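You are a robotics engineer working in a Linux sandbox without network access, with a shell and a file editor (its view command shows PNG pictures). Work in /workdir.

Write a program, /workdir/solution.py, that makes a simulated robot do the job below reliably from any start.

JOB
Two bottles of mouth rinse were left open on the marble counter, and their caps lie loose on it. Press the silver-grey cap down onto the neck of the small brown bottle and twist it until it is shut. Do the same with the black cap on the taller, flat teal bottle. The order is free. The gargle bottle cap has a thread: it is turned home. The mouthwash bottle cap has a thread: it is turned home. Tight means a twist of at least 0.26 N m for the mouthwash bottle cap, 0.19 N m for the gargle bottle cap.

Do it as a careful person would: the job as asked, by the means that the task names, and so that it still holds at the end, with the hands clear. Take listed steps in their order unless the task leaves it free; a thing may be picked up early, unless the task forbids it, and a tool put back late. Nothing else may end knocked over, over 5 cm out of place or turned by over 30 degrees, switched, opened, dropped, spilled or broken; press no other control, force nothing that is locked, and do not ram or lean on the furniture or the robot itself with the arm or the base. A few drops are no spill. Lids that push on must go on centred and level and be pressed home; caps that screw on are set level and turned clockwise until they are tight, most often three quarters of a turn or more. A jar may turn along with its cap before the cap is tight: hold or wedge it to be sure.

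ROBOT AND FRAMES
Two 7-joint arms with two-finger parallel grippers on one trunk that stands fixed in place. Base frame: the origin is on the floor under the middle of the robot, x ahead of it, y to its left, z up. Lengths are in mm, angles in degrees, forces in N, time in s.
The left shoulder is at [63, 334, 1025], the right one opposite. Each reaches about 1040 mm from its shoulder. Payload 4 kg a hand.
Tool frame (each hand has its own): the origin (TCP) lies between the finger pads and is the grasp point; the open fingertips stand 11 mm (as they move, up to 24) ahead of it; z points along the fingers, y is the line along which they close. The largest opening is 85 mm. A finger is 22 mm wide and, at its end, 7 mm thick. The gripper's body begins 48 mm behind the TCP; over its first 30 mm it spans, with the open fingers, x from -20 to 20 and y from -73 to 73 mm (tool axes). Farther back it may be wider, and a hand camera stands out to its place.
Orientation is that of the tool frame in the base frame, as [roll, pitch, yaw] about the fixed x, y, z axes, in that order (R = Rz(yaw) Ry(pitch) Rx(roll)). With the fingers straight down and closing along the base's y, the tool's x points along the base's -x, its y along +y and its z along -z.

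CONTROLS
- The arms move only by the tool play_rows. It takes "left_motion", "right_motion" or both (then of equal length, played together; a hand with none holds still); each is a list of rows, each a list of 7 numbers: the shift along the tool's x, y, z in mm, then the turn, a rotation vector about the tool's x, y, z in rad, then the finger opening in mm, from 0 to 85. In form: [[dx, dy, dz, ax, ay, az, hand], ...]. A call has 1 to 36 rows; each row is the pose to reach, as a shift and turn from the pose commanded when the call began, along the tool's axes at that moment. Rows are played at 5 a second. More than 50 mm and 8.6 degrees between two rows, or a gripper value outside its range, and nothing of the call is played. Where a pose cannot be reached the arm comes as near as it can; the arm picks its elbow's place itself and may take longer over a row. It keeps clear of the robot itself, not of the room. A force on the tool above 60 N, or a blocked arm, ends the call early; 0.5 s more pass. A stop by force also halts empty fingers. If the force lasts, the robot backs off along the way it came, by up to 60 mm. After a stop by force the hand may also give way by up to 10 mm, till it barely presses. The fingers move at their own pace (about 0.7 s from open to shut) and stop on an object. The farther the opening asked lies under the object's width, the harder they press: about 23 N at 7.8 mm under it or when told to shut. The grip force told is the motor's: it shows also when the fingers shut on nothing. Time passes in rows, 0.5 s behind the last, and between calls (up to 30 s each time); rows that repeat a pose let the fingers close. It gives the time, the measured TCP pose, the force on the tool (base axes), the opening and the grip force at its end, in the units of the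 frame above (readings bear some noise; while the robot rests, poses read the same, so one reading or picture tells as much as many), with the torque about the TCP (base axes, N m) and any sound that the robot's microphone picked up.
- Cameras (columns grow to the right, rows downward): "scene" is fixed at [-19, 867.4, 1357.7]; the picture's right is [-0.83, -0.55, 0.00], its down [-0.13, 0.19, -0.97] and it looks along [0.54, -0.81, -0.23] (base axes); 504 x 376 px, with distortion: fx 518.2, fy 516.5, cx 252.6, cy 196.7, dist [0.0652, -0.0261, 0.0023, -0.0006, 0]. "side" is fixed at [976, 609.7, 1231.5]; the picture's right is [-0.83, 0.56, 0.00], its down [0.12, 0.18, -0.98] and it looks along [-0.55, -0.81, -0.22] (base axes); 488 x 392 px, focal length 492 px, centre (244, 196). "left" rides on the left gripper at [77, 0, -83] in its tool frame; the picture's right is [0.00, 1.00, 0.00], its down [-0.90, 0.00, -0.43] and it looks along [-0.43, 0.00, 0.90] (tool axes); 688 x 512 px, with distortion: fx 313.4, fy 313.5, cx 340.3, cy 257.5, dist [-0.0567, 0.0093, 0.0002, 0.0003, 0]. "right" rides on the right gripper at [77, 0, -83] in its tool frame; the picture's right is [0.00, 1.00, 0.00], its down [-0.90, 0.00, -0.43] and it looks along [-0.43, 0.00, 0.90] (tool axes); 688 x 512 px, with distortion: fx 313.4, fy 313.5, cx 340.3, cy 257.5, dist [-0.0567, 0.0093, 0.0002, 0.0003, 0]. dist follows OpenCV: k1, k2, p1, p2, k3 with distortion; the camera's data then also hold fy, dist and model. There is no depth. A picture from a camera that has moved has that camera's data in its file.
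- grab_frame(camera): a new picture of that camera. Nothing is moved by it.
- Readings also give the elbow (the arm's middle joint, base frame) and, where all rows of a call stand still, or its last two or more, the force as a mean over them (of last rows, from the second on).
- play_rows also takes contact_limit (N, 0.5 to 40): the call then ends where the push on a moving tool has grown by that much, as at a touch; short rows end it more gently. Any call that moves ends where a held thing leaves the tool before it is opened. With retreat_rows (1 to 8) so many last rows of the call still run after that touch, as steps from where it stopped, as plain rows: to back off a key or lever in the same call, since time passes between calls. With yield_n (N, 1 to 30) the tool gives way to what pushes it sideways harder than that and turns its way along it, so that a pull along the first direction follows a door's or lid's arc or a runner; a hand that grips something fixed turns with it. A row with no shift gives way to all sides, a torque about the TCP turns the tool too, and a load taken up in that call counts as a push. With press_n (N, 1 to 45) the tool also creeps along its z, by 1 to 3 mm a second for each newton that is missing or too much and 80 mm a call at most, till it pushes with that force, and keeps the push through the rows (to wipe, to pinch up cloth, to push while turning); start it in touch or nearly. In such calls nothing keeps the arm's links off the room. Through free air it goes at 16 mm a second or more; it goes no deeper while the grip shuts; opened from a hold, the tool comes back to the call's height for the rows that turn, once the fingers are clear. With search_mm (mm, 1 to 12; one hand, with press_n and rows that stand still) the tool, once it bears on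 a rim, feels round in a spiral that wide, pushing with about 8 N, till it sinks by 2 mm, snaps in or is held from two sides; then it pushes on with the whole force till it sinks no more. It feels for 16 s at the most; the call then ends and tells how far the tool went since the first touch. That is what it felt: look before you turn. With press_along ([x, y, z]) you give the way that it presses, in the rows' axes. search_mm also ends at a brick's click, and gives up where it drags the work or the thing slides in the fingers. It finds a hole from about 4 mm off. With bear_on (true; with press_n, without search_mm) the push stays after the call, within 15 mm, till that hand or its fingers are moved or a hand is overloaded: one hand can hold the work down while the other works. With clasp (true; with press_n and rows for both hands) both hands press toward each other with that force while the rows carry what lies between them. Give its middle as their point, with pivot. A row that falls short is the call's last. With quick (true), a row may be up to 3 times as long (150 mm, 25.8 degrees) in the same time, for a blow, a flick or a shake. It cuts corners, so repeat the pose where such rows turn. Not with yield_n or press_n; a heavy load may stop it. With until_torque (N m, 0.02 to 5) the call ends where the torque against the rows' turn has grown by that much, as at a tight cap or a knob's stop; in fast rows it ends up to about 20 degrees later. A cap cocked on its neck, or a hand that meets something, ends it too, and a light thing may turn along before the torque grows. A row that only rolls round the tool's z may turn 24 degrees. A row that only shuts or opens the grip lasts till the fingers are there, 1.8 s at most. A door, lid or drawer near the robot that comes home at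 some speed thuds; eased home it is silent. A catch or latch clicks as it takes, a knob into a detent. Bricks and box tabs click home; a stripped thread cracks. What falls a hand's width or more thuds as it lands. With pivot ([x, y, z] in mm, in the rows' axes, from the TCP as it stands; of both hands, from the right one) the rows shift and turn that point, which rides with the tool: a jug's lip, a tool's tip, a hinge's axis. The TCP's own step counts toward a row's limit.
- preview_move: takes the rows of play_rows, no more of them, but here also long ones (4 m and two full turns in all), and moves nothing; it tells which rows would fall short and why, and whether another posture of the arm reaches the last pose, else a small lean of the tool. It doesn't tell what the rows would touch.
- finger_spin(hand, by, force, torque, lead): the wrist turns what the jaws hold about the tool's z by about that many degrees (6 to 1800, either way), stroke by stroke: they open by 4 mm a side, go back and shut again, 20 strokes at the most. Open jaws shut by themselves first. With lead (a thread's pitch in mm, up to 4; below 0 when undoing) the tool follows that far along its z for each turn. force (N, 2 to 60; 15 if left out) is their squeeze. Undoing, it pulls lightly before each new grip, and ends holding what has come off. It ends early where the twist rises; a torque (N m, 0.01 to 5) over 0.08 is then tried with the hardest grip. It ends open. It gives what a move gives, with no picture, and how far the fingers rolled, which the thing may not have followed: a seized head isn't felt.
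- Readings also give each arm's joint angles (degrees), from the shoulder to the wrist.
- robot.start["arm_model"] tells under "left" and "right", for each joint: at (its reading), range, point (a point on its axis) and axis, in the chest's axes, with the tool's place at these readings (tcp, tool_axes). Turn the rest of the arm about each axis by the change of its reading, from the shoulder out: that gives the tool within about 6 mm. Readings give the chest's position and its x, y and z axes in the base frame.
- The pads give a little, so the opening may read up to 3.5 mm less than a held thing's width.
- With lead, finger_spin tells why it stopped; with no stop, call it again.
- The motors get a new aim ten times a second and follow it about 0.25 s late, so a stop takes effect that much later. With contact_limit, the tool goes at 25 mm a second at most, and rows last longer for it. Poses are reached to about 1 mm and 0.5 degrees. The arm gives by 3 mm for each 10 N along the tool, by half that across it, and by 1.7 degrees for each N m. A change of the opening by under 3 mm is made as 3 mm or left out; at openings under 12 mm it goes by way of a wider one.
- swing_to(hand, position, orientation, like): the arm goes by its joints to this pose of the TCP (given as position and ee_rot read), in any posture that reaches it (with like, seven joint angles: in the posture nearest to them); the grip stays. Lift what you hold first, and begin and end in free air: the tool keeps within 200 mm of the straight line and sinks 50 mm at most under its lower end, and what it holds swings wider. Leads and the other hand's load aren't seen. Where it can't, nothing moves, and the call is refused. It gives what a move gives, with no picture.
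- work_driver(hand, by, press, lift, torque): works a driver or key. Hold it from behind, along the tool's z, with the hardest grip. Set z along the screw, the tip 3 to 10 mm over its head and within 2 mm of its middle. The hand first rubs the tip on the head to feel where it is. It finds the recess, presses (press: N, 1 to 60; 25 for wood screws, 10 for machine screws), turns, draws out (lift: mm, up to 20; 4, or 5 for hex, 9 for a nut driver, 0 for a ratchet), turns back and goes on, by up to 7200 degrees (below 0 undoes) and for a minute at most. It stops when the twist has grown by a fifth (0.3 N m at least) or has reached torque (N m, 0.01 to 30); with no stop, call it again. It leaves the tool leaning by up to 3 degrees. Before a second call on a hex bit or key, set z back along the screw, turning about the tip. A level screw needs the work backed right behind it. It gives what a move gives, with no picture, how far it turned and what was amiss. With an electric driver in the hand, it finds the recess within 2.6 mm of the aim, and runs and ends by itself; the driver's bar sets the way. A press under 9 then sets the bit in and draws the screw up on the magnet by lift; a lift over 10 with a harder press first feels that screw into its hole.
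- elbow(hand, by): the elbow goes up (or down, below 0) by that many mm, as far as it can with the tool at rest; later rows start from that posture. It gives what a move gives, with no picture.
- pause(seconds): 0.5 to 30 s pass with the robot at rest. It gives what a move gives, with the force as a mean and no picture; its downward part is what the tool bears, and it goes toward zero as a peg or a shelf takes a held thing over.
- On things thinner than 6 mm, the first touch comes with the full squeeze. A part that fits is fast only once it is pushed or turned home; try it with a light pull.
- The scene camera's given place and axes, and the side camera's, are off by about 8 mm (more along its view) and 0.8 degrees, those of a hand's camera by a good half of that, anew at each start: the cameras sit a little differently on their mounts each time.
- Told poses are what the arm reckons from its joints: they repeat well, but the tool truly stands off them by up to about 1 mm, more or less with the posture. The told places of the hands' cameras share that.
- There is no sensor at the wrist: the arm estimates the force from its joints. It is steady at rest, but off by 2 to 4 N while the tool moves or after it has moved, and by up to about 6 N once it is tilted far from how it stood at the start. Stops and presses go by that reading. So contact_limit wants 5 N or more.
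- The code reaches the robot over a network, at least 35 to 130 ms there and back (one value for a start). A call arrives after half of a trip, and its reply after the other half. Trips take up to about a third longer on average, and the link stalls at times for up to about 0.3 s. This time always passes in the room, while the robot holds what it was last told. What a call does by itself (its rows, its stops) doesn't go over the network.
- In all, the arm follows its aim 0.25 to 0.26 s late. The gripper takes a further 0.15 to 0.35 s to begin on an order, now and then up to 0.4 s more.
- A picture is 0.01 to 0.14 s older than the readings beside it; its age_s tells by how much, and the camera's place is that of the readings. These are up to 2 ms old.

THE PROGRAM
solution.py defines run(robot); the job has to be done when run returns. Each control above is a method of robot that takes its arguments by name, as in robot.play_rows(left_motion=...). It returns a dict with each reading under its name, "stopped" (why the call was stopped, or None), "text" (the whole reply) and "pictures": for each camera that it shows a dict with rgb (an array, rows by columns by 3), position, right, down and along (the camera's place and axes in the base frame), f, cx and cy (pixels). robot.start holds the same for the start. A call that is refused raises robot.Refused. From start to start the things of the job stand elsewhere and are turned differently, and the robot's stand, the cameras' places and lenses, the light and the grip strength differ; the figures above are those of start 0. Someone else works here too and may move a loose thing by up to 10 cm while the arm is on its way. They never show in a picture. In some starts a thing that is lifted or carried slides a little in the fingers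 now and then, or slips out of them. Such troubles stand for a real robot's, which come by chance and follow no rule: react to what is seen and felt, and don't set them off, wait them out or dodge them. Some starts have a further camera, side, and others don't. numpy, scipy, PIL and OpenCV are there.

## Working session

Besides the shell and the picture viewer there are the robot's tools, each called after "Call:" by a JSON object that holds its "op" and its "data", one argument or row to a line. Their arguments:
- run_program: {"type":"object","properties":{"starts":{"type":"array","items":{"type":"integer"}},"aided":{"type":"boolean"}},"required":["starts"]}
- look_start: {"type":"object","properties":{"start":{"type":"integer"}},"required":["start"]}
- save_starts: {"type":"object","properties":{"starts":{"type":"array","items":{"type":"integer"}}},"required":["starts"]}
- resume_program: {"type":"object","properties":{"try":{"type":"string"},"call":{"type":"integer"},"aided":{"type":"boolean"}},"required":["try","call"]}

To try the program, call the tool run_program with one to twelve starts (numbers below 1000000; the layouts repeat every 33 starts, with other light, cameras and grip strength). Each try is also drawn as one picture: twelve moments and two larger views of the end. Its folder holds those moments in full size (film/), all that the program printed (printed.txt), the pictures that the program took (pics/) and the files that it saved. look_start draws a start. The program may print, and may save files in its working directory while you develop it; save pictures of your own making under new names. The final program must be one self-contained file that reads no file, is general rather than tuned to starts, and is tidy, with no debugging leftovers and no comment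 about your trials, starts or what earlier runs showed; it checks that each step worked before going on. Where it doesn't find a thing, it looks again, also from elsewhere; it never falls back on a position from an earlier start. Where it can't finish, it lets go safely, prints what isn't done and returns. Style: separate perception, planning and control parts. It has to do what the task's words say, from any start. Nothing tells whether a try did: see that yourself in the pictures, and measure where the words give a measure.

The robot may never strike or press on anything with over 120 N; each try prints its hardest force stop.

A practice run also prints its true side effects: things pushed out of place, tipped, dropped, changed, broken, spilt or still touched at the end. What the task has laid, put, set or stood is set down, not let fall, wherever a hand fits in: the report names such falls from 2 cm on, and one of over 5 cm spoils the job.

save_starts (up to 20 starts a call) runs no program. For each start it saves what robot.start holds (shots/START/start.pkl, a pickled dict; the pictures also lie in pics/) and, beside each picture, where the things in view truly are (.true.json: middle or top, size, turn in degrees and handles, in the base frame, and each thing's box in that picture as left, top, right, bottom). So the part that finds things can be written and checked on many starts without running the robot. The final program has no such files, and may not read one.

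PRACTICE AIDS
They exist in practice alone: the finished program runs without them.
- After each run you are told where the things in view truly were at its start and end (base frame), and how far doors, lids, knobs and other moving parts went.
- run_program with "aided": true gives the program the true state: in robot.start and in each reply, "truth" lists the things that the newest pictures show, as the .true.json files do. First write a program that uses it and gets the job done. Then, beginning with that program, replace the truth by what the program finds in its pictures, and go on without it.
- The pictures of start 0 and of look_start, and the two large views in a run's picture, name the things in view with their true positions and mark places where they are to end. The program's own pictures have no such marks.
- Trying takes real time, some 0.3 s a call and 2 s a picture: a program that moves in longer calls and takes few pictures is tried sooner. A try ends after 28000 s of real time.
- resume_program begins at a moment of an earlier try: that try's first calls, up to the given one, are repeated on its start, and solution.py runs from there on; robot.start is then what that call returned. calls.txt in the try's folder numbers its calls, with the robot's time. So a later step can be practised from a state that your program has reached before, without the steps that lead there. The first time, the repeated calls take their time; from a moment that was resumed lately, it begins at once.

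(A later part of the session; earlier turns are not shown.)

```bash
cd /workdir; cat src/30_planning.py
```

```text
# ======================================================================================
# Planning: which hand takes what from where, and along which paths
# ======================================================================================

MARGINS = (14.0, 5.0)      # room kept around the hand: the first that can be had
ROOMY = 35.0               # more room than this is no better
CARRY_LIFT = 14.0
CAP_OPENING = 62.0
CAP_GRIP_HEIGHT, CAP_GRIP_LEAD = 12.0, 14.0
CAP_BELOW_TCP = CAP_GRIP_HEIGHT + CAP_GRIP_LEAD
HOVER_GAP = 7.0
STROKE = 104.0             # the capping hand's turn, half of it to either side of the holder's heading
# Ways to take a thing, as (pitch, height of the grip, how far its axis lies ahead of the TCP).
CAP_WAYS = [(90.0, CAP_GRIP_HEIGHT, CAP_GRIP_LEAD), (72.0, 14.5, CAP_GRIP_LEAD), (55.0, 16.5, CAP_GRIP_LEAD)]
BOTTLE_WAYS = {GARGLE: [(20.0, 60.0, 6.0), (40.0, 66.0, 10.0), (55.0, 68.0, 16.0)],
               MOUTHWASH: [(15.0, 140.0, 10.0), (32.0, 140.0, 16.0), (45.0, 142.0, 20.0)]}
TWISTS = (0.0, -8.0, 8.0, -15.0, 15.0, -21.0, 21.0)    # the jaws square a flat bottle up


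def rest_pose(hand):
    """Well to the side, where the other arm can't reach."""
    return make_pose((440.0, 470.0 * SIDE[hand], 1200.0), 20.0 * SIDE[hand], 50.0)


def start_pose(hand, pitch):
    """Where a reach begins: a level hand needs its wrist bent the other way than at rest."""
    if pitch > 45.0:
        return make_pose((500.0, 320.0 * SIDE[hand], 1180.0), 0.0, 50.0)
    return make_pose((620.0, 270.0 * SIDE[hand], 1170.0), -15.0 * SIDE[hand], 10.0)


def survey_poses(hand, elsewhere):
    """Three poses from which a hand overlooks the counter, out of two such sets."""
    usual = [(540, 150, 1135, -10, 40), (640, 110, 1150, 0, 65), (660, 290, 1150, -60, 50)]
    others = [(520, 60, 1150, 12, 48), (590, 200, 1170, -25, 62), (690, 230, 1145, -35, 55)]
    return np.array(others if elsewhere else usual) * (1, SIDE[hand], 1, SIDE[hand], 1)


def arm_span(hand, poses):
    """From the shoulder to the wrist."""
    return poses[..., :3] - WRIST_TO_TCP * tool_axes(poses)[..., 2] - SHOULDER[hand]


def in_reach(hand, poses):
    """Whether the arm has these poses within its length and its wrist's range, elbow up."""
    span = arm_span(hand, poses)
    length, outward = np.linalg.norm(span, axis=-1, keepdims=True), unit(span)
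    cosine = np.clip((length ** 2 + FOREARM ** 2 - UPPER_ARM ** 2) / (2 * length * FOREARM), -1, 1)
    forearm = outward * cosine - unit(UP - outward * outward[..., 2:]) * np.sqrt(1 - cosine ** 2)
    bend = np.degrees(np.arccos(np.clip((forearm * tool_axes(poses)[..., 2]).sum(-1), -1, 1)))
    twist = np.abs(poses[..., 3] - bearing(span))
    return (length[..., 0] > 270) & (length[..., 0] < 724) & (bend < 113) & (twist < 150)


def sample(path, step=15.0):
    """Poses along a path, so that no part of the hand moves much more than a step between two."""
    poses = [path[0][None]]
    for a, b in zip(path, path[1:]):
        travel = np.linalg.norm((b - a)[:3]) + 3.0 * np.linalg.norm((b - a)[3:])
        poses.append(np.linspace(a, b, int(travel / step) + 2)[1:])
    return np.vstack(poses)


def path_length(path):
    return sum(np.linalg.norm((b - a) * (1, 1, 1, 2, 2)) for a, b in zip(path, path[1:]))


class Space:
    """The room that one hand has. It may come close to the thing `near`; `load` is what it
    carries, as points in the tool frame; `partner` is the other hand's pose and opening."""

    def __init__(self, world, hand, opening, near=None, load=None, partner=None):
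        self.world, self.hand, self.near, self.partner = world, hand, near, partner
        self.own = len(hand_points(opening))
        self.points = hand_points(opening) if load is None else np.vstack([hand_points(opening), load])

    def room(self, poses):
        """The least gap around the hand for each pose; below zero where the pose won't do."""
        gaps = np.full(len(poses), -1.0)
        reached = np.flatnonzero(in_reach(self.hand, poses))
        for part in np.array_split(reached, len(reached) // 100 + 1) if len(reached) else ():
            gaps[part] = self.gaps(poses[part])
        return gaps

    def along(self, path):
        poses = sample(path)
        if not in_reach(self.hand, poses).all():
            return -1.0
        coarse = self.gaps(poses[::4]).min()
        return coarse if coarse < min(MARGINS) else self.gaps(poses).min()

    def placed(self, poses):
        return self.points @ np.swapaxes(tool_axes(poses), 1, 2) + poses[:, None, :3]

    def gaps(self, poses):
        points = self.placed(poses)
        own = points[:, :self.own]
        gaps = np.minimum(self.world.clutter.distance(points).min(axis=1), ROOMY)
        fouled = ((own[..., 0] > self.world.edge - 10) & (own[..., 2] < self.world.top + 2.5)).any(axis=1)
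        for shape, thing in self.world.things.items():
            if shape == self.near:
                fouled |= thing.distance(own).min(axis=1) < 2.5
            else:
                gaps = np.minimum(gaps, thing.distance(points).min(axis=1))
        if self.partner is not None:
            pose, opening = self.partner
            local = (points - pose[:3]) @ tool_axes(pose)
            lows, highs = np.swapaxes(hand_boxes(opening), 0, 1)
            close = ((local > lows.min(0) - ROOMY) & (local < highs.max(0) + ROOMY)).all(axis=-1)
            outside = np.maximum(np.maximum(lows - local[close][:, None], local[close][:, None] - highs), 0)
            np.minimum.at(gaps, np.nonzero(close)[0], np.linalg.norm(outside, axis=-1).min(axis=1) - 4.0)
        return np.where(fouled, -1.0, gaps)


@dataclass(frozen=True, eq=False)
class Grasp:
    """A way to take a thing: the path runs from the start pose over `above` and the stand-off
    to the grip. `twist` is the turn that the closing jaws give to a flat bottle."""
    hand: str
    thing: Thing
    opening: float
    path: list
    twist: float = 0.0
    cost: float = 0.0

    @property
    def grip(self):
        return self.path[-1]

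    @property
    def load(self):
        """Points on the held thing in the tool frame, whether the jaws square it up or not."""
        held = [replace(self.thing, yaw=self.thing.yaw + twist).points() for twist in {0.0, self.twist}]
        return (np.vstack(held) - self.grip[:3]) @ tool_axes(self.grip)

    def pose_at(self, foot, heading):
        """The hand's pose with the held thing standing on `foot`."""
        offset = Rotation.from_euler("z", heading - self.grip[3], degrees=True).apply(
            self.grip[:3] - self.thing.foot)
        return make_pose((*(foot + offset)[:2], self.grip[2]), heading, self.grip[4])

    def lowered(self, pose):
        """This pose of the hand, at the height where the held thing stands."""
        return shifted(pose, (self.grip[2] - pose[2]) * UP)

    def thing_at(self, pose):
        """The held thing, with the hand at this pose."""
        turn = pose[3] - self.grip[3]
        offset = Rotation.from_euler("z", turn, degrees=True).apply(self.thing.foot - self.grip[:3])
        return replace(self.thing, foot=pose[:3] + offset, yaw=self.thing.yaw + self.twist + turn)

    def aimed_at(self, seen):
        """The same grasp, of the thing as it is seen now."""
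        grip = self.pose_at(seen.foot, self.grip[3] + seen.yaw - self.thing.yaw)
        return replace(self, thing=seen, path=[*self.path[:-1], shifted(grip, (seen.foot - self.thing.foot) * UP)])

    def carrying(self, world, partner=None):
        shape = self.thing.shape
        return Space(world.without(shape), self.hand, shape.width, load=self.load, partner=partner)


def grip_pose(thing, heading, pitch, height, lead):
    """The pose that has the thing's axis, at this height, `lead` ahead of the TCP."""
    pose = make_pose(thing.foot + height * UP, heading, pitch)
    return shifted(pose, -lead * tool_axes(pose)[:, 2])


def way_down(space, pose, margin):
    """A free path from the start pose to this one, from above, or None."""
    start = start_pose(space.hand, pose[4])
    homeward = level(bearing(SHOULDER[space.hand] - pose[:3]))
    for pull, height in itertools.product((0, 60, 120, 180), (290, 220, 150)):
        above = shifted(pose, pull * homeward + max(space.world.top + height - pose[2], 0) * UP)
        if space.along([above, pose]) >= margin and space.along([start, above]) >= margin:
            return [start, above, pose]
    return None


def way_in(space, grip, margin):
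    """A free path from the start pose over a stand-off to a grip pose, with its room, or None."""
    back = -tool_axes(grip)[:, 2]
    offs = [(45, 0)] if space.near in CAPS else [(85, 10), (55, 60), (10, 115)]
    for behind, over in offs:
        stand_off = shifted(grip, behind * back + over * UP)
        room = space.along([stand_off, grip])
        path = room >= margin and way_down(space, stand_off, min(room, margin + 8))
        if path:
            return [*path, grip], room
    return None


def way_out(space, pose, between_fingers):
    """A path back to the start pose, as free as can be had."""
    for margin in (*MARGINS, 0.0):
        if between_fingers:
            path = (way_in(space, pose, margin) or [None])[0]
        else:
            path = way_down(space, pose, margin)
        if path:
            return path[::-1]
    back = shifted(pose, -(30.0 if between_fingers else 0.0) * tool_axes(pose)[:, 2])
    homeward = level(bearing(SHOULDER[space.hand] - pose[:3]))
    above = shifted(back, 90 * homeward * (pose[4] > 60) + max(space.world.top + 270 - back[2], 0) * UP)
    return [pose, back, above, start_pose(space.hand, pose[4])]


def grasps(world, hand, shape, ways, margin, partner=None, facing=None):
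    """Grasps of a thing, best first. `ways` lists (pitch, grip height, lead); `facing` is the
    heading liked best, by default the one straight out from the shoulder."""
    thing = world.things[shape]
    outward = bearing(thing.foot - SHOULDER[hand])
    if shape.is_flat:
        headings = [(wrap(thing.yaw + end + twist), twist) for end in (0, 180) for twist in TWISTS]
    else:
        headings = [(outward + turn, 0.0) for turn in range(-120, 121, 10)]
    opening = CAP_OPENING if shape in CAPS else WIDE_OPEN
    space = Space(world, hand, opening, near=shape, partner=partner)
    options = [(grip_pose(thing, heading, *way), twist, 6.0 * rank)
               for rank, way in enumerate(ways) for heading, twist in headings]
    rooms = space.room(np.array([pose for pose, _, _ in options]))
    liked = outward if facing is None else facing
    failures = [sum(path_length([pose, failed]) < 30.0 for failed in world.failed) for pose, _, _ in options]
    costs = [0.15 * abs(pose[3] - liked) + 0.6 * abs(twist) + extra + 20.0 * failed - room
             for (pose, twist, extra), room, failed in zip(options, rooms, failures)]
    usable = [index for index in np.argsort(costs) if rooms[index] >= margin and failures[index] < 2]
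    for index in usable[:12]:
        found = way_in(space, options[index][0], margin)
        if found:
            path, room = found
            yield Grasp(hand, thing, opening, path, options[index][1],
                        costs[index] + rooms[index] - room)


@dataclass(frozen=True, eq=False)
class Move:
    """Take a thing with `grasp`, lift it, carry it through the poses of `path` and set it down."""
    grasp: Grasp
    path: list
    lift: float

    @property
    def end(self):
        return shifted(self.path[-1], -self.lift * UP)

    def poses_from(self, grip):
        """The path for a grip that isn't quite the planned one."""
        first = shifted(grip, self.lift * UP)
        return [first, *(shifted(pose, (first - pose)[2] * UP) for pose in self.path[1:])]


def plan_carry(world, grasp, end, margin, detours=True):
    """A move low over the counter, to a pose that has the held thing standing, or None."""
    space = grasp.carrying(world)
    for lift in (CARRY_LIFT, CAP_HEIGHT + margin + 2):
        a, b = shifted(grasp.grip, lift * UP), shifted(end, lift * UP)
        if space.along([a, b]) >= margin:
            return Move(grasp, [a, b], lift)
        if not detours:
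            return None
        vias = np.array([make_pose(a[:3] + reach * level(turn), heading, a[4])
                         for reach in (40, 80, 130, 190) for turn in np.arange(0.0, 360.0, 22.5)
                         for heading in {a[3], (a[3] + b[3]) / 2, b[3]}])
        vias = vias[[grasp.thing_at(via).foot[0] > world.edge + 30 for via in vias]]
        vias = vias[space.room(vias) >= margin]
        for via in sorted(vias, key=lambda via: path_length([a, via, b]))[:40]:
            if space.along([a, via]) >= margin and space.along([via, b]) >= margin:
                return Move(grasp, [a, via, b], lift)
    return None


def hover_pose(bottle, heading):
    """Where the capping hand has the cap just over the neck."""
    return make_pose(bottle.foot + (bottle.shape.height + HOVER_GAP + CAP_BELOW_TCP) * UP, heading, 90.0)


def can_pick(hand, cap):
    pick = grip_pose(cap, 0.0, 90.0, CAP_GRIP_HEIGHT, CAP_GRIP_LEAD)
    return in_reach(hand, shifted(pick, 45 * UP))


def plan_fetch(world, job, holder, hold, margin):
    """The capping hand's grasp of the cap and its path to the held bottle's neck, or None.
    It arrives with its fingers to the left and right of the cap as the holder's camera sees it."""
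    capper, partner = OTHER[holder], (hold, job.bottle.width)
    hover = hover_pose(world.things[job.bottle], hold[3])
    closing_in = Space(world.without(job.cap), capper, job.cap.width, job.bottle, partner=partner)
    for grasp in itertools.islice(grasps(world, capper, job.cap, CAP_WAYS[:1], margin, partner, hold[3]), 2):
        space = grasp.carrying(world, partner)
        lifted = shifted(grasp.grip, 12 * UP)
        vias = np.array([make_pose(hover[:3] + reach * level(turn), heading, 90.0)
                         for reach in (70, 100, 130) for turn in np.arange(0.0, 360.0, 20.0)
                         for heading in (hover[3], lifted[3])])
        vias = vias[vias[:, 0] > world.edge + 15]
        vias = vias[space.room(vias) >= margin]
        for via in sorted(vias, key=lambda via: path_length([lifted, via, hover]))[:16]:
            if space.along([lifted, via]) >= margin and closing_in.along([via, hover]) >= margin:
                return grasp, [lifted, via, hover]
    return None


def plan_regrip(world, job, holder, hold):
    """The capping hand's grasp of a cap that already sits on the held bottle's neck."""
    bottle = world.things[job.bottle]
    space = Space(world, OTHER[holder], CAP_OPENING, job.bottle, partner=(hold, job.bottle.width))
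    grip = grip_pose(job.seated_cap(bottle), hold[3], *CAP_WAYS[0])
    for margin in MARGINS:
        path = way_down(space, shifted(hover_pose(bottle, hold[3]), 8 * UP), margin)
        if path:
            return Grasp(OTHER[holder], job.seated_cap(bottle), CAP_OPENING, [*path, grip])
    raise Trouble(f"there is no room to reach the {job.cap.name} on its bottle")


def stations(world, job, grasp, margin):
    """Poses in which this grasp holds the bottle where the other hand can cap it, with costs."""
    capper = OTHER[grasp.hand]
    rest = world.without(job.bottle).without(job.cap)
    turning = Space(rest, capper, CAP_OPENING)
    found = []
    for inset, y in itertools.product((36, 46, 58, 75, 100), np.arange(-260.0, 261.0, 20.0)):
        bottle = Thing(job.bottle, np.array([world.edge + inset, y, world.top]))
        hover = hover_pose(bottle, 0.0)
        if not in_reach(capper, hover):
            continue
        sweep = np.array([shifted(hover_pose(bottle, turn), -25 * UP) for turn in range(-150, 151, 30)])
        room = turning.gaps(sweep).min()
        if room < margin:
            continue
        strain = max(np.linalg.norm(arm_span(capper, hover)) - 695, 0)
        for heading in -SIDE[grasp.hand] * np.arange(-10.0, 91.0, 10.0):
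            pose = grasp.pose_at(bottle.foot, heading)
            turns = np.array([hover_pose(bottle, heading + way * STROKE / 2) for way in (-1, 1)])
            if in_reach(capper, turns).all() and grasp.thing_at(pose).points()[:, 0].min() > world.edge + 5:
                found.append((pose, 0.1 * path_length([grasp.grip, pose]) + 0.6 * max(70 - inset, 0)
                              + 0.5 * strain - 0.5 * room))
    if not found:
        return []
    rooms = grasp.carrying(world).room(np.array([pose for pose, _ in found]))
    ranked = [(pose, cost - room) for (pose, cost), room in zip(found, rooms) if room >= margin]
    return [pose for pose, _ in sorted(ranked, key=lambda station: station[1])]


def spread(poses, count, apart):
    """The first poses of a list that aren't much like an earlier one."""
    chosen = []
    for pose in poses:
        if len(chosen) < count and all(path_length([pose, other]) >= apart for other in chosen):
            chosen.append(pose)
    return chosen


def plan_holds(world, job, holder, margin):
    """Moves by which this hand brings the bottle to a station, best first. If the world has the
    cap in it, the other hand must be able to fetch that, too."""
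    cap = world.things.get(job.cap)
    if cap and not can_pick(OTHER[holder], cap):
        return
    for grasp in itertools.islice(grasps(world, holder, job.bottle, job.holds, margin), 2):
        options = [hold for hold in stations(world, job, grasp, margin)
                   if not cap or grasp.thing_at(hold).distance(cap.foot) > 55]
        blocked = []
        for hold in spread(options, 16, apart=25.0):
            if not cap or plan_fetch(world.with_thing(grasp.thing_at(hold)), job, holder, hold, margin):
                move = plan_carry(world, grasp, hold, margin, detours=False)
                if move:
                    yield move
                else:
                    blocked.append(hold)
        yield from filter(None, (plan_carry(world, grasp, hold, margin) for hold in blocked[:4]))


def plan_shift(world, shape, places, margin, headings, accept=None):
    """How one hand takes a thing to one of these places (the earlier the better) and leaves it
    there. `headings` gives a grasp's possible headings at the end; `accept` judges the result."""
    for way in (CAP_WAYS if shape in CAPS else BOTTLE_WAYS[shape]) if places else ():
        options = [grasp for hand in HANDS
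                   for grasp in itertools.islice(grasps(world, hand, shape, [way], margin), 3)]
        for grasp in sorted(options, key=lambda grasp: grasp.cost):
            ends = np.array([grasp.pose_at(place, heading) for place in places for heading in headings(grasp)])
            ends = ends[Space(world.without(shape), grasp.hand, grasp.opening, load=grasp.load).room(ends) >= margin]
            for end in spread(ends, 4, apart=45.0 if accept else 8.0):
                after = world.with_thing(grasp.thing_at(end))
                can_leave = way_in(Space(after, grasp.hand, grasp.opening, near=shape), end, margin)
                move = can_leave and plan_carry(world, grasp, end, margin)
                if move and (accept is None or accept(after)):
                    return move
    return None


def free_places(world, shape, insets, apart):
    """Places near the counter's edge and away from the other things, the nearest first."""
    places = [np.array([world.edge + inset, y, world.top])
              for inset in insets for y in np.arange(-330.0, 331.0, 30.0)]
    places = [place for place in places if world.clutter.distance(place + 15 * UP) > 50 and all(
        other.distance(place) > apart for other in world.without(shape).things.values())]
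    return sorted(places, key=lambda place: np.linalg.norm(place - world.things[shape].foot))


def plan_cap_shift(world, job, holder, margin):
    """How the cap gets to where it is out of the bottle's way, and can be fetched during the hold."""
    caps = [Thing(job.cap, place) for place in free_places(world, job.cap, (42, 62, 90, 120), 65)
            if can_pick(OTHER[holder], Thing(job.cap, place + (8, 0, 0)))]
    for hold in itertools.islice(plan_holds(world.without(job.cap), job, holder, margin), 16):
        swept = hold.grasp.carrying(world).placed(sample([*hold.grasp.path[2:], *hold.path], 30.0))
        held = hold.grasp.thing_at(hold.end)
        places = (cap.foot for cap in caps
                  if held.distance(cap.foot) > 70 and cap.distance(swept).min() > margin + 6
                  and plan_fetch(world.with_thing(held).with_thing(cap), job, holder, hold.end, margin + 3))
        move = plan_shift(world, job.cap, list(itertools.islice(places, 3)), margin,
                          lambda grasp: (grasp.grip[3], -30.0 * SIDE[grasp.hand]))
        if move:
            return move
    return None


def plan_start(world, job, holder, margin):
    """With the bottle where it is: the move to a station or, failing that, the cap's move that
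    clears the way to one. None if there is neither."""
    for hand in (holder, OTHER[holder]):
        for move in plan_holds(world, job, hand, margin):
            return move
    return plan_cap_shift(world, job, holder, margin) if job.cap in world.things else None


def plan_job(world, job):
    """The next move for a bottle that isn't shut yet, and whether it is the one for capping.
    Otherwise it puts the cap or the bottle where capping becomes possible."""
    bottle, cap = world.things.get(job.bottle), world.things.get(job.cap)
    if not bottle or not (cap or bottle.capped):
        raise Trouble(f"the {(job.cap if bottle else job.bottle).name} doesn't show")
    holder = max(HANDS, key=lambda hand: np.linalg.norm((cap or bottle).foot - SHOULDER[hand]))
    for margin in MARGINS:
        move = plan_start(world, job, holder, margin)
        if move:
            return move, move.grasp.thing is bottle
        move = plan_shift(world, job.bottle, free_places(world, job.bottle, (90, 125, 160), 80), margin,
                          lambda grasp: (-10.0 * SIDE[holder], -30.0 * SIDE[grasp.hand]),
                          lambda after: plan_start(after, job, holder, margin))
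        if move:
            return move, False
    raise Trouble(f"there is no room to take the {job.bottle.name} and its cap")


def plan_return(world, home):
    """The move that takes a bottle back to where it stood, or right next to that."""
    for margin, (reach, slack) in itertools.product(MARGINS, ((0, 0), (12, 10), (28, 18))):
        places = [home.foot] + [home.foot + reach * level(turn) for turn in np.arange(0.0, 360.0, 45.0) if reach]

        def headings(grasp):
            heading = grasp.grip[3] + wrap(home.yaw - grasp.thing.yaw - grasp.twist)
            return sorted({heading, heading - slack, heading + slack}, key=lambda h: abs(h - heading))

        move = plan_shift(world, home.shape, places, margin, headings)
        if move:
            return move
    raise Trouble(f"there is no room to put the {home.shape.name} back")
```

```bash
cd /workdir; sed -n 1,300p src/20_perception.py
```

```text
# ======================================================================================
# Perception: the hand cameras' true mounts, the counter, the things and the clutter
# ======================================================================================

FINEST_BLUR = 0.8      # in pixels


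def blur(image, sigma):
    return cv2.GaussianBlur(image, (0, 0), sigma)


def lookup(image, pixels):
    """The image's values at pixels, which may have any leading shape."""
    flat = np.ascontiguousarray(pixels, dtype=np.float32).reshape(-1, 2)
    padded = np.vstack([flat, np.zeros((1024 - len(flat) % 1024, 2), np.float32)]).reshape(-1, 1024, 2)
    values = cv2.remap(image, padded, None, cv2.INTER_LINEAR, borderMode=cv2.BORDER_CONSTANT)
    return values.reshape(-1, *image.shape[2:])[:len(flat)].reshape(*pixels.shape[:-1], *image.shape[2:])


def ramp(values, zero, one):
    return np.clip((values - zero) / (one - zero), 0, 1)


def grid_of(*ticks):
    return np.stack(np.meshgrid(*ticks, indexing="ij"), axis=-1)


class Camera:
    """A lens at a place; the columns of `axes` are the picture's right, down and along."""

    def __init__(self, picture, position, axes):
        self.position, self.axes = position, axes
        self.focal = np.array([picture["f"], picture.get("fy", picture["f"])], dtype=float)
        self.centre = np.array([picture["cx"], picture["cy"]], dtype=float)
        self.distortion = np.array(picture.get("dist", np.zeros(5)), dtype=float)

    def flatten(self, points):
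        """Points on the plane one unit ahead of the lens, kept within a wide cone."""
        local = (points - self.position) @ self.axes
        return np.clip(local[..., :2] / np.maximum(local[..., 2:], 1e-3), -2.5, 2.5)

    def project(self, points):
        flat = self.flatten(points)
        x, y = flat[..., 0], flat[..., 1]
        k1, k2, p1, p2, k3 = self.distortion
        r2 = np.minimum(x * x + y * y, 2.6)
        radial = 1 + r2 * (k1 + r2 * (k2 + r2 * k3))
        bent = np.stack([x * radial + 2 * p1 * x * y + p2 * (r2 + 2 * x * x),
                         y * radial + 2 * p2 * x * y + p1 * (r2 + 2 * y * y)], axis=-1)
        return bent * self.focal + self.centre

    def bearings(self, pixels):
        """Unit rays through pixels, in the camera's axes."""
        flat = ((pixels - self.centre) / self.focal).reshape(-1, 1, 2)
        flat = cv2.undistortPoints(flat, np.eye(3), self.distortion).reshape(-1, 2)
        return unit(np.column_stack([flat, np.ones(len(flat))]))


class View:
    """A picture from a hand, with the tool's place and the fingers' opening at that time."""

    def __init__(self, hand, picture, position, axes, opening):
        self.hand, self.picture, self.opening = hand, picture, opening
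        self.tool_position, self.tool_axes = position, axes
        self.rgb = np.ascontiguousarray(picture["rgb"])
        told = Rotation.from_matrix(np.column_stack([picture[key] for key in ("right", "down", "along")]))
        self.told_mount = axes.T @ (np.asarray(picture["position"]) - position), axes.T @ told.as_matrix()
        self.mount(*self.told_mount)

    def mount(self, position, axes):
        """Places the camera by its mount, given in the tool frame."""
        self.camera = Camera(self.picture, self.tool_position + self.tool_axes @ position, self.tool_axes @ axes)
        self.open_sight = np.ones(self.rgb.shape[:2], np.float32)
        for low, high in hand_boxes(round(min(self.opening, WIDE_OPEN)))[:7]:
            corners = grid_of(*np.linspace(low, high, 5).T) @ self.tool_axes.T + self.tool_position
            self.cover(self.open_sight, corners, 3)

    def cover(self, mask, points, border):
        """Clears a mask where a convex thing shows, with a border in pixels."""
        points = points.reshape(-1, 3)
        points = points[(points - self.camera.position) @ self.camera.axes[:, 2] > 5]
        if len(points):
            hull = cv2.convexHull(np.round(self.camera.project(points)).astype(np.int32))
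            cv2.fillConvexPoly(mask, hull, 0)
            cv2.polylines(mask, [hull], True, 0, 2 * border + 1)

    def sees(self, points):
        return lookup(self.open_sight, self.camera.project(points)) > 0.99

    def balance(self, white):
        """Sets up brightness and tint, relative to the counter's colour."""
        logs = np.log((blur(self.rgb.astype(np.float32), 0.8) + 8) / np.float32(white + 8))
        self.bright = np.exp(logs.mean(axis=2))
        self.red, self.blue = logs[..., 0] - logs[..., 1], logs[..., 2] - logs[..., 1]
        self._shape, self._tint, self._slopes = None, None, {}

    def tint(self, shape):
        """How much each pixel has of a shape's colour. What is derived is kept for one shape at a time."""
        if shape != self._shape:
            self._shape, self._tint, self._slopes = shape, LOOKS[shape].tint(self).astype(np.float32), {}
        return self._tint

    def steps(self, points, normals, shape, sigma):
        """The steps of three shades and of a shape's tint across an edge, at its points."""
        tint, stride = self.tint(shape), round(sigma / FINEST_BLUR)
        if sigma not in self._slopes:
            shades = [self.bright, 2 * self.bright * self.red, 2 * self.bright * self.blue, tint]
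            smooth = blur(np.dstack(shades), sigma)
            self._slopes[sigma] = [
                cv2.Sobel(smooth, cv2.CV_32F, *order, scale=np.hypot(sigma, 1.0) * 2.5 / 8)[::stride, ::stride].copy()
                for order in ((1, 0), (0, 1))]
        pixels = self.camera.project(points) / stride
        across, down = (lookup(slope, pixels) for slope in self._slopes[sigma])
        return across * normals[:, :1] + down * normals[:, 1:]

    def sharpness(self, points, normals, shape, sigma):
        """How well an edge shows, from 0 to 1: a faint edge all along beats a few strong bits."""
        steps = np.linalg.norm(self.steps(points, normals, shape, sigma)[..., :3], axis=-1)
        return (steps / (steps + 0.1)).sum(axis=-1) / (len(normals) + 20)


# ---- calibration ----

def pad_edges():
    """Points on the edges of the open finger pads (tool frame), and the ways to their dark sides."""
    lines = [((-11, 42.5, -20), (-11, 42.5, 5), (1, 0, 0), 12),
             ((-6, 42.5, 11.7), (6, 42.5, 11.7), (0, 0, -1), 6),
             ((11, 43.8, -23), (11, 43.8, 4), (0, -1, 0), 12),
             ((10.3, 43.4, 9.6), (10.3, 47.5, 9.6), (0, 0, -1), 6)]
    points, alongs, darks = (np.vstack(part) for part in zip(*[
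        (np.linspace(a, b, count), np.tile(np.subtract(b, a), (count, 1)), np.tile(dark, (count, 1)))
        for a, b, dark, count in lines]))
    return [np.vstack([part, part * (1, -1, 1)]) for part in (points, alongs, darks)]


def find_pad_edges(views):
    """Where one hand's pictures show the pads' edges: tool points, pixels and edge normals."""
    view = views[0]
    camera = Camera(view.picture, *view.told_mount)
    grey = np.mean([v.rgb.mean(axis=2) for v in views], axis=0)
    points, alongs, darks = pad_edges()
    tangents = unit(camera.project(points + 0.05 * alongs) - camera.project(points))
    normals = tangents[:, ::-1] * (1, -1)
    normals *= np.sign(((camera.project(points) - camera.project(points + darks)) * normals).sum(axis=1))[:, None]

    def rise(image, pixels, reach):
        return lookup(image, pixels + reach * normals) - lookup(image, pixels - reach * normals)

    shift = np.zeros(3)
    for span, sigma in ((18.0, 3.0), (3.0, 1.2), (0.7, 0.7)):
        shifts = shift + grid_of(*[np.linspace(-span, span, 19)] * 3).reshape(-1, 3) @ camera.axes.T
        rises = rise(blur(np.log(grey + 8), sigma), camera.project(points + shifts[:, None]), sigma)
        shift = shifts[np.minimum(rises, 0.6).sum(axis=1).argmax()]
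    offsets = np.linspace(-2.5, 2.5, 51)[:, None, None]
    pixels = camera.project(points + shift) + offsets * normals
    best = rise(blur(grey, 0.7), pixels, 0.7).argmax(axis=0)
    return points, pixels[best, np.arange(len(points))], normals


def match_features(views):
    """Pairs of rays to the same spot, as (first view, second view, rays in the one, in the other)."""
    sift, found = cv2.SIFT_create(2000, contrastThreshold=0.012), []
    for view in views:
        grey = cv2.createCLAHE(2.0, (4, 4)).apply(blur(view.rgb.mean(axis=2), 0.7).astype(np.uint8))
        keys, marks = sift.detectAndCompute(grey, cv2.erode(view.open_sight, np.ones((41, 41))).astype(np.uint8))
        found.append((view.camera.bearings(np.array([key.pt for key in keys])), marks))
    pairs = []
    for a, b in itertools.combinations(range(len(views)), 2):
        matches = [(best.queryIdx, best.trainIdx)
                   for best, second in cv2.BFMatcher().knnMatch(found[a][1], found[b][1], 2)
                   if best.distance < 0.8 * second.distance]
        if matches:
            first, second = np.transpose(matches)
            pairs.append((views[a], views[b], found[a][0][first], found[b][0][second]))
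    return pairs


def ray_misses(a, b, rays_a, rays_b):
    """By how many pixels pairs of rays from two cameras fail to meet."""
    rays_a, rays_b, base = rays_a @ a.axes.T, rays_b @ b.axes.T, unit(b.position - a.position)
    spread_ = np.hypot(*(np.linalg.norm(np.cross(base, rays), axis=1) for rays in (rays_a, rays_b)))
    return a.focal[0] * (np.cross(rays_a, rays_b) @ base) / spread_


def calibrate(views):
    """The cameras' true mounts, from the finger pads and from spots that several pictures share,
    and the points in the room that these spots are."""
    by_hand = {hand: [view for view in views if view.hand == hand] for hand in HANDS}
    pads = {hand: find_pad_edges(by_hand[hand]) for hand in HANDS}
    pairs = []
    for a, b, rays_a, rays_b in match_features(views):
        near = np.abs(ray_misses(a.camera, b.camera, rays_a, rays_b)) < 14
        pairs.append((a, b, rays_a[near], rays_b[near]))

    def mounts_of(errors):
        return {hand: (by_hand[hand][0].told_mount[0] + error[:3],
                       by_hand[hand][0].told_mount[1] @ Rotation.from_rotvec(error[3:], degrees=True).as_matrix())
                for hand, error in zip(HANDS, errors.reshape(2, 6))}

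    def misses(errors):
        mounts = mounts_of(errors)
        cameras = {view: Camera(view.picture, view.tool_position + view.tool_axes @ mounts[view.hand][0],
                                view.tool_axes @ mounts[view.hand][1]) for view in views}
        parts = [ray_misses(cameras[a], cameras[b], *rays) for a, b, *rays in pairs]
        for hand, (points, pixels, normals) in pads.items():
            shown = Camera(by_hand[hand][0].picture, *mounts[hand]).project(points)
            parts.append(np.tile(((shown - pixels) * normals).sum(axis=1), 2))
        return np.concatenate([*parts, errors * np.tile([0.03] * 3 + [0.4] * 3, 2)])

    errors = np.zeros(12)
    for scale in (10.0, 2.0, 0.5):
        errors = optimize.least_squares(misses, errors, loss="cauchy", f_scale=scale).x
    mounts = mounts_of(errors)
    for view in views:
        view.mount(*mounts[view.hand])
    spots = []
    for a, b, rays_a, rays_b in pairs:
        met = np.abs(ray_misses(a.camera, b.camera, rays_a, rays_b)) < 1
        rays_a, rays_b = rays_a[met] @ a.camera.axes.T, rays_b[met] @ b.camera.axes.T
        normal = np.cross(rays_a, rays_b)
        depths = (np.cross(b.camera.position - a.camera.position, rays_b) * normal).sum(1) / (normal ** 2).sum(1)
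        spots.append((a.camera.position + depths[:, None] * rays_a)[np.linalg.norm(normal, axis=1) > 0.25])
    return mounts, np.vstack(spots)


# ---- the counter ----

def find_counter(views, spots):
    """The height of the counter's top and the x of its front edge."""
    heights = spots[(spots[:, 2] > 600) & (spots[:, 2] < 1050), 2]
    if len(heights) < 40:
        raise Trouble("the counter doesn't show")
    top = heights[(np.abs(heights[:, None] - heights) < 2.5).sum(axis=1).argmax()]
    top = np.median(heights[np.abs(heights - top) < 4])
    xs = np.arange(380.0, 720.0, 2.0)
    plane = grid_of(xs, np.arange(-300.0, 301.0, 10.0), [top])[:, :, 0]
    rises = np.zeros(len(xs))
    for view in views:
        grey = blur(np.log(view.rgb.mean(axis=2) + 8), 1.0)
        ahead, behind = (plane + (side, 0, 0) for side in (4, -4))
        rise = lookup(grey, view.camera.project(ahead)) - lookup(grey, view.camera.project(behind))
        rises += (np.clip(rise, -0.3, 0.3) * view.sees(ahead) * view.sees(behind)).sum(axis=1)
    return float(top), float(xs[ndimage.gaussian_filter1d(rises, 1.5).argmax()])


def counter_colour(views, top, edge):
    plane = grid_of(edge + np.arange(15.0, 300.0, 8.0), np.arange(-280.0, 281.0, 8.0), [top]).reshape(-1, 3)
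    return np.median(np.vstack([lookup(view.rgb.astype(np.float32), view.camera.project(plane[view.sees(plane)]))
                                for view in views]), axis=0)


# ---- the things ----

@dataclass(frozen=True)
class Look:
    """How a shape shows: `parts` are convex, given by sections like the shape's own, `patch` is
    a part that has the thing's colour all over, `tint` tells how much each pixel has of it, and
    `telling` is the colour support that tells the thing from all else on the counter."""
    parts: tuple
    patch: tuple
    tint: object
    telling: float
    overlaid: bool = False      # whether one part's outline shows within another's


def neutral(view, most):
    """Grey and black look bluish beside the warm marble."""
    cool = blur(view.blue - view.red, 1.0)
    return ramp(cool, 0.025, 0.055) * ramp(cool, most + 0.06, most)


CAP_SIDE = ((0, 16.7, 16.7), (18.6, 16.7, 16.7), (20, 15.2, 15.2))
CAP_FACE = ((19, 16.4, 16.4),)
GARGLE_BODY = ((1, 26.5, 26.5), (83, 26.5, 26.5), (108.2, 16.9, 16.9))
GARGLE_NECK = ((108.2, 12.5, 12.5), (124, 12.5, 12.5))
MOUTHWASH_BODY = ((0, 38.8, 20.6), (159, 38.8, 20.6), (189.5, 19.3, 9.7))
MOUTHWASH_NECK = ((188.8, 12.9, 12.9), (206, 12.9, 12.9))
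LIQUID = ((99, 38.2, 20.1),)
SQUARENESS = 2.5       # of the flat bottle's section; an ellipse has 2
LOOKS = {
    GARGLE: Look((GARGLE_BODY, GARGLE_NECK), GARGLE_BODY[1:],
                 lambda view: ramp(view.bright, 0.55, 0.4) * ramp(view.red - view.blue, 0.08, 0.2), 0.16),
    MOUTHWASH: Look((MOUTHWASH_BODY, MOUTHWASH_NECK, LIQUID), LIQUID,
                    lambda view: ramp(-view.red, 0.2, 0.55) * ramp(view.blue, 0.06, 0.0), 0.16, overlaid=True),
    GREY_CAP: Look((CAP_SIDE, CAP_FACE), CAP_SIDE,
                   lambda view: neutral(view, 0.12) * ramp(view.bright, 0.28, 0.4) * ramp(view.bright, 1.35, 1.2),
                   0.47, overlaid=True),
    BLACK_CAP: Look((CAP_SIDE,), CAP_SIDE,
                    lambda view: ramp(view.bright, 0.65, 0.4) * ramp(np.hypot(view.red, view.blue), 0.17, 0.11),
                    0.45)}


def parts_of(thing):
    """The parts that show: on a capped bottle, the cap in place of the neck."""
    parts = LOOKS[thing.shape].parts
    if not thing.capped:
        return parts
    body, neck, *others = parts
    return body, tuple((neck[0][0] + height, *halves) for height, *halves in CAP_SIDE), *others
```

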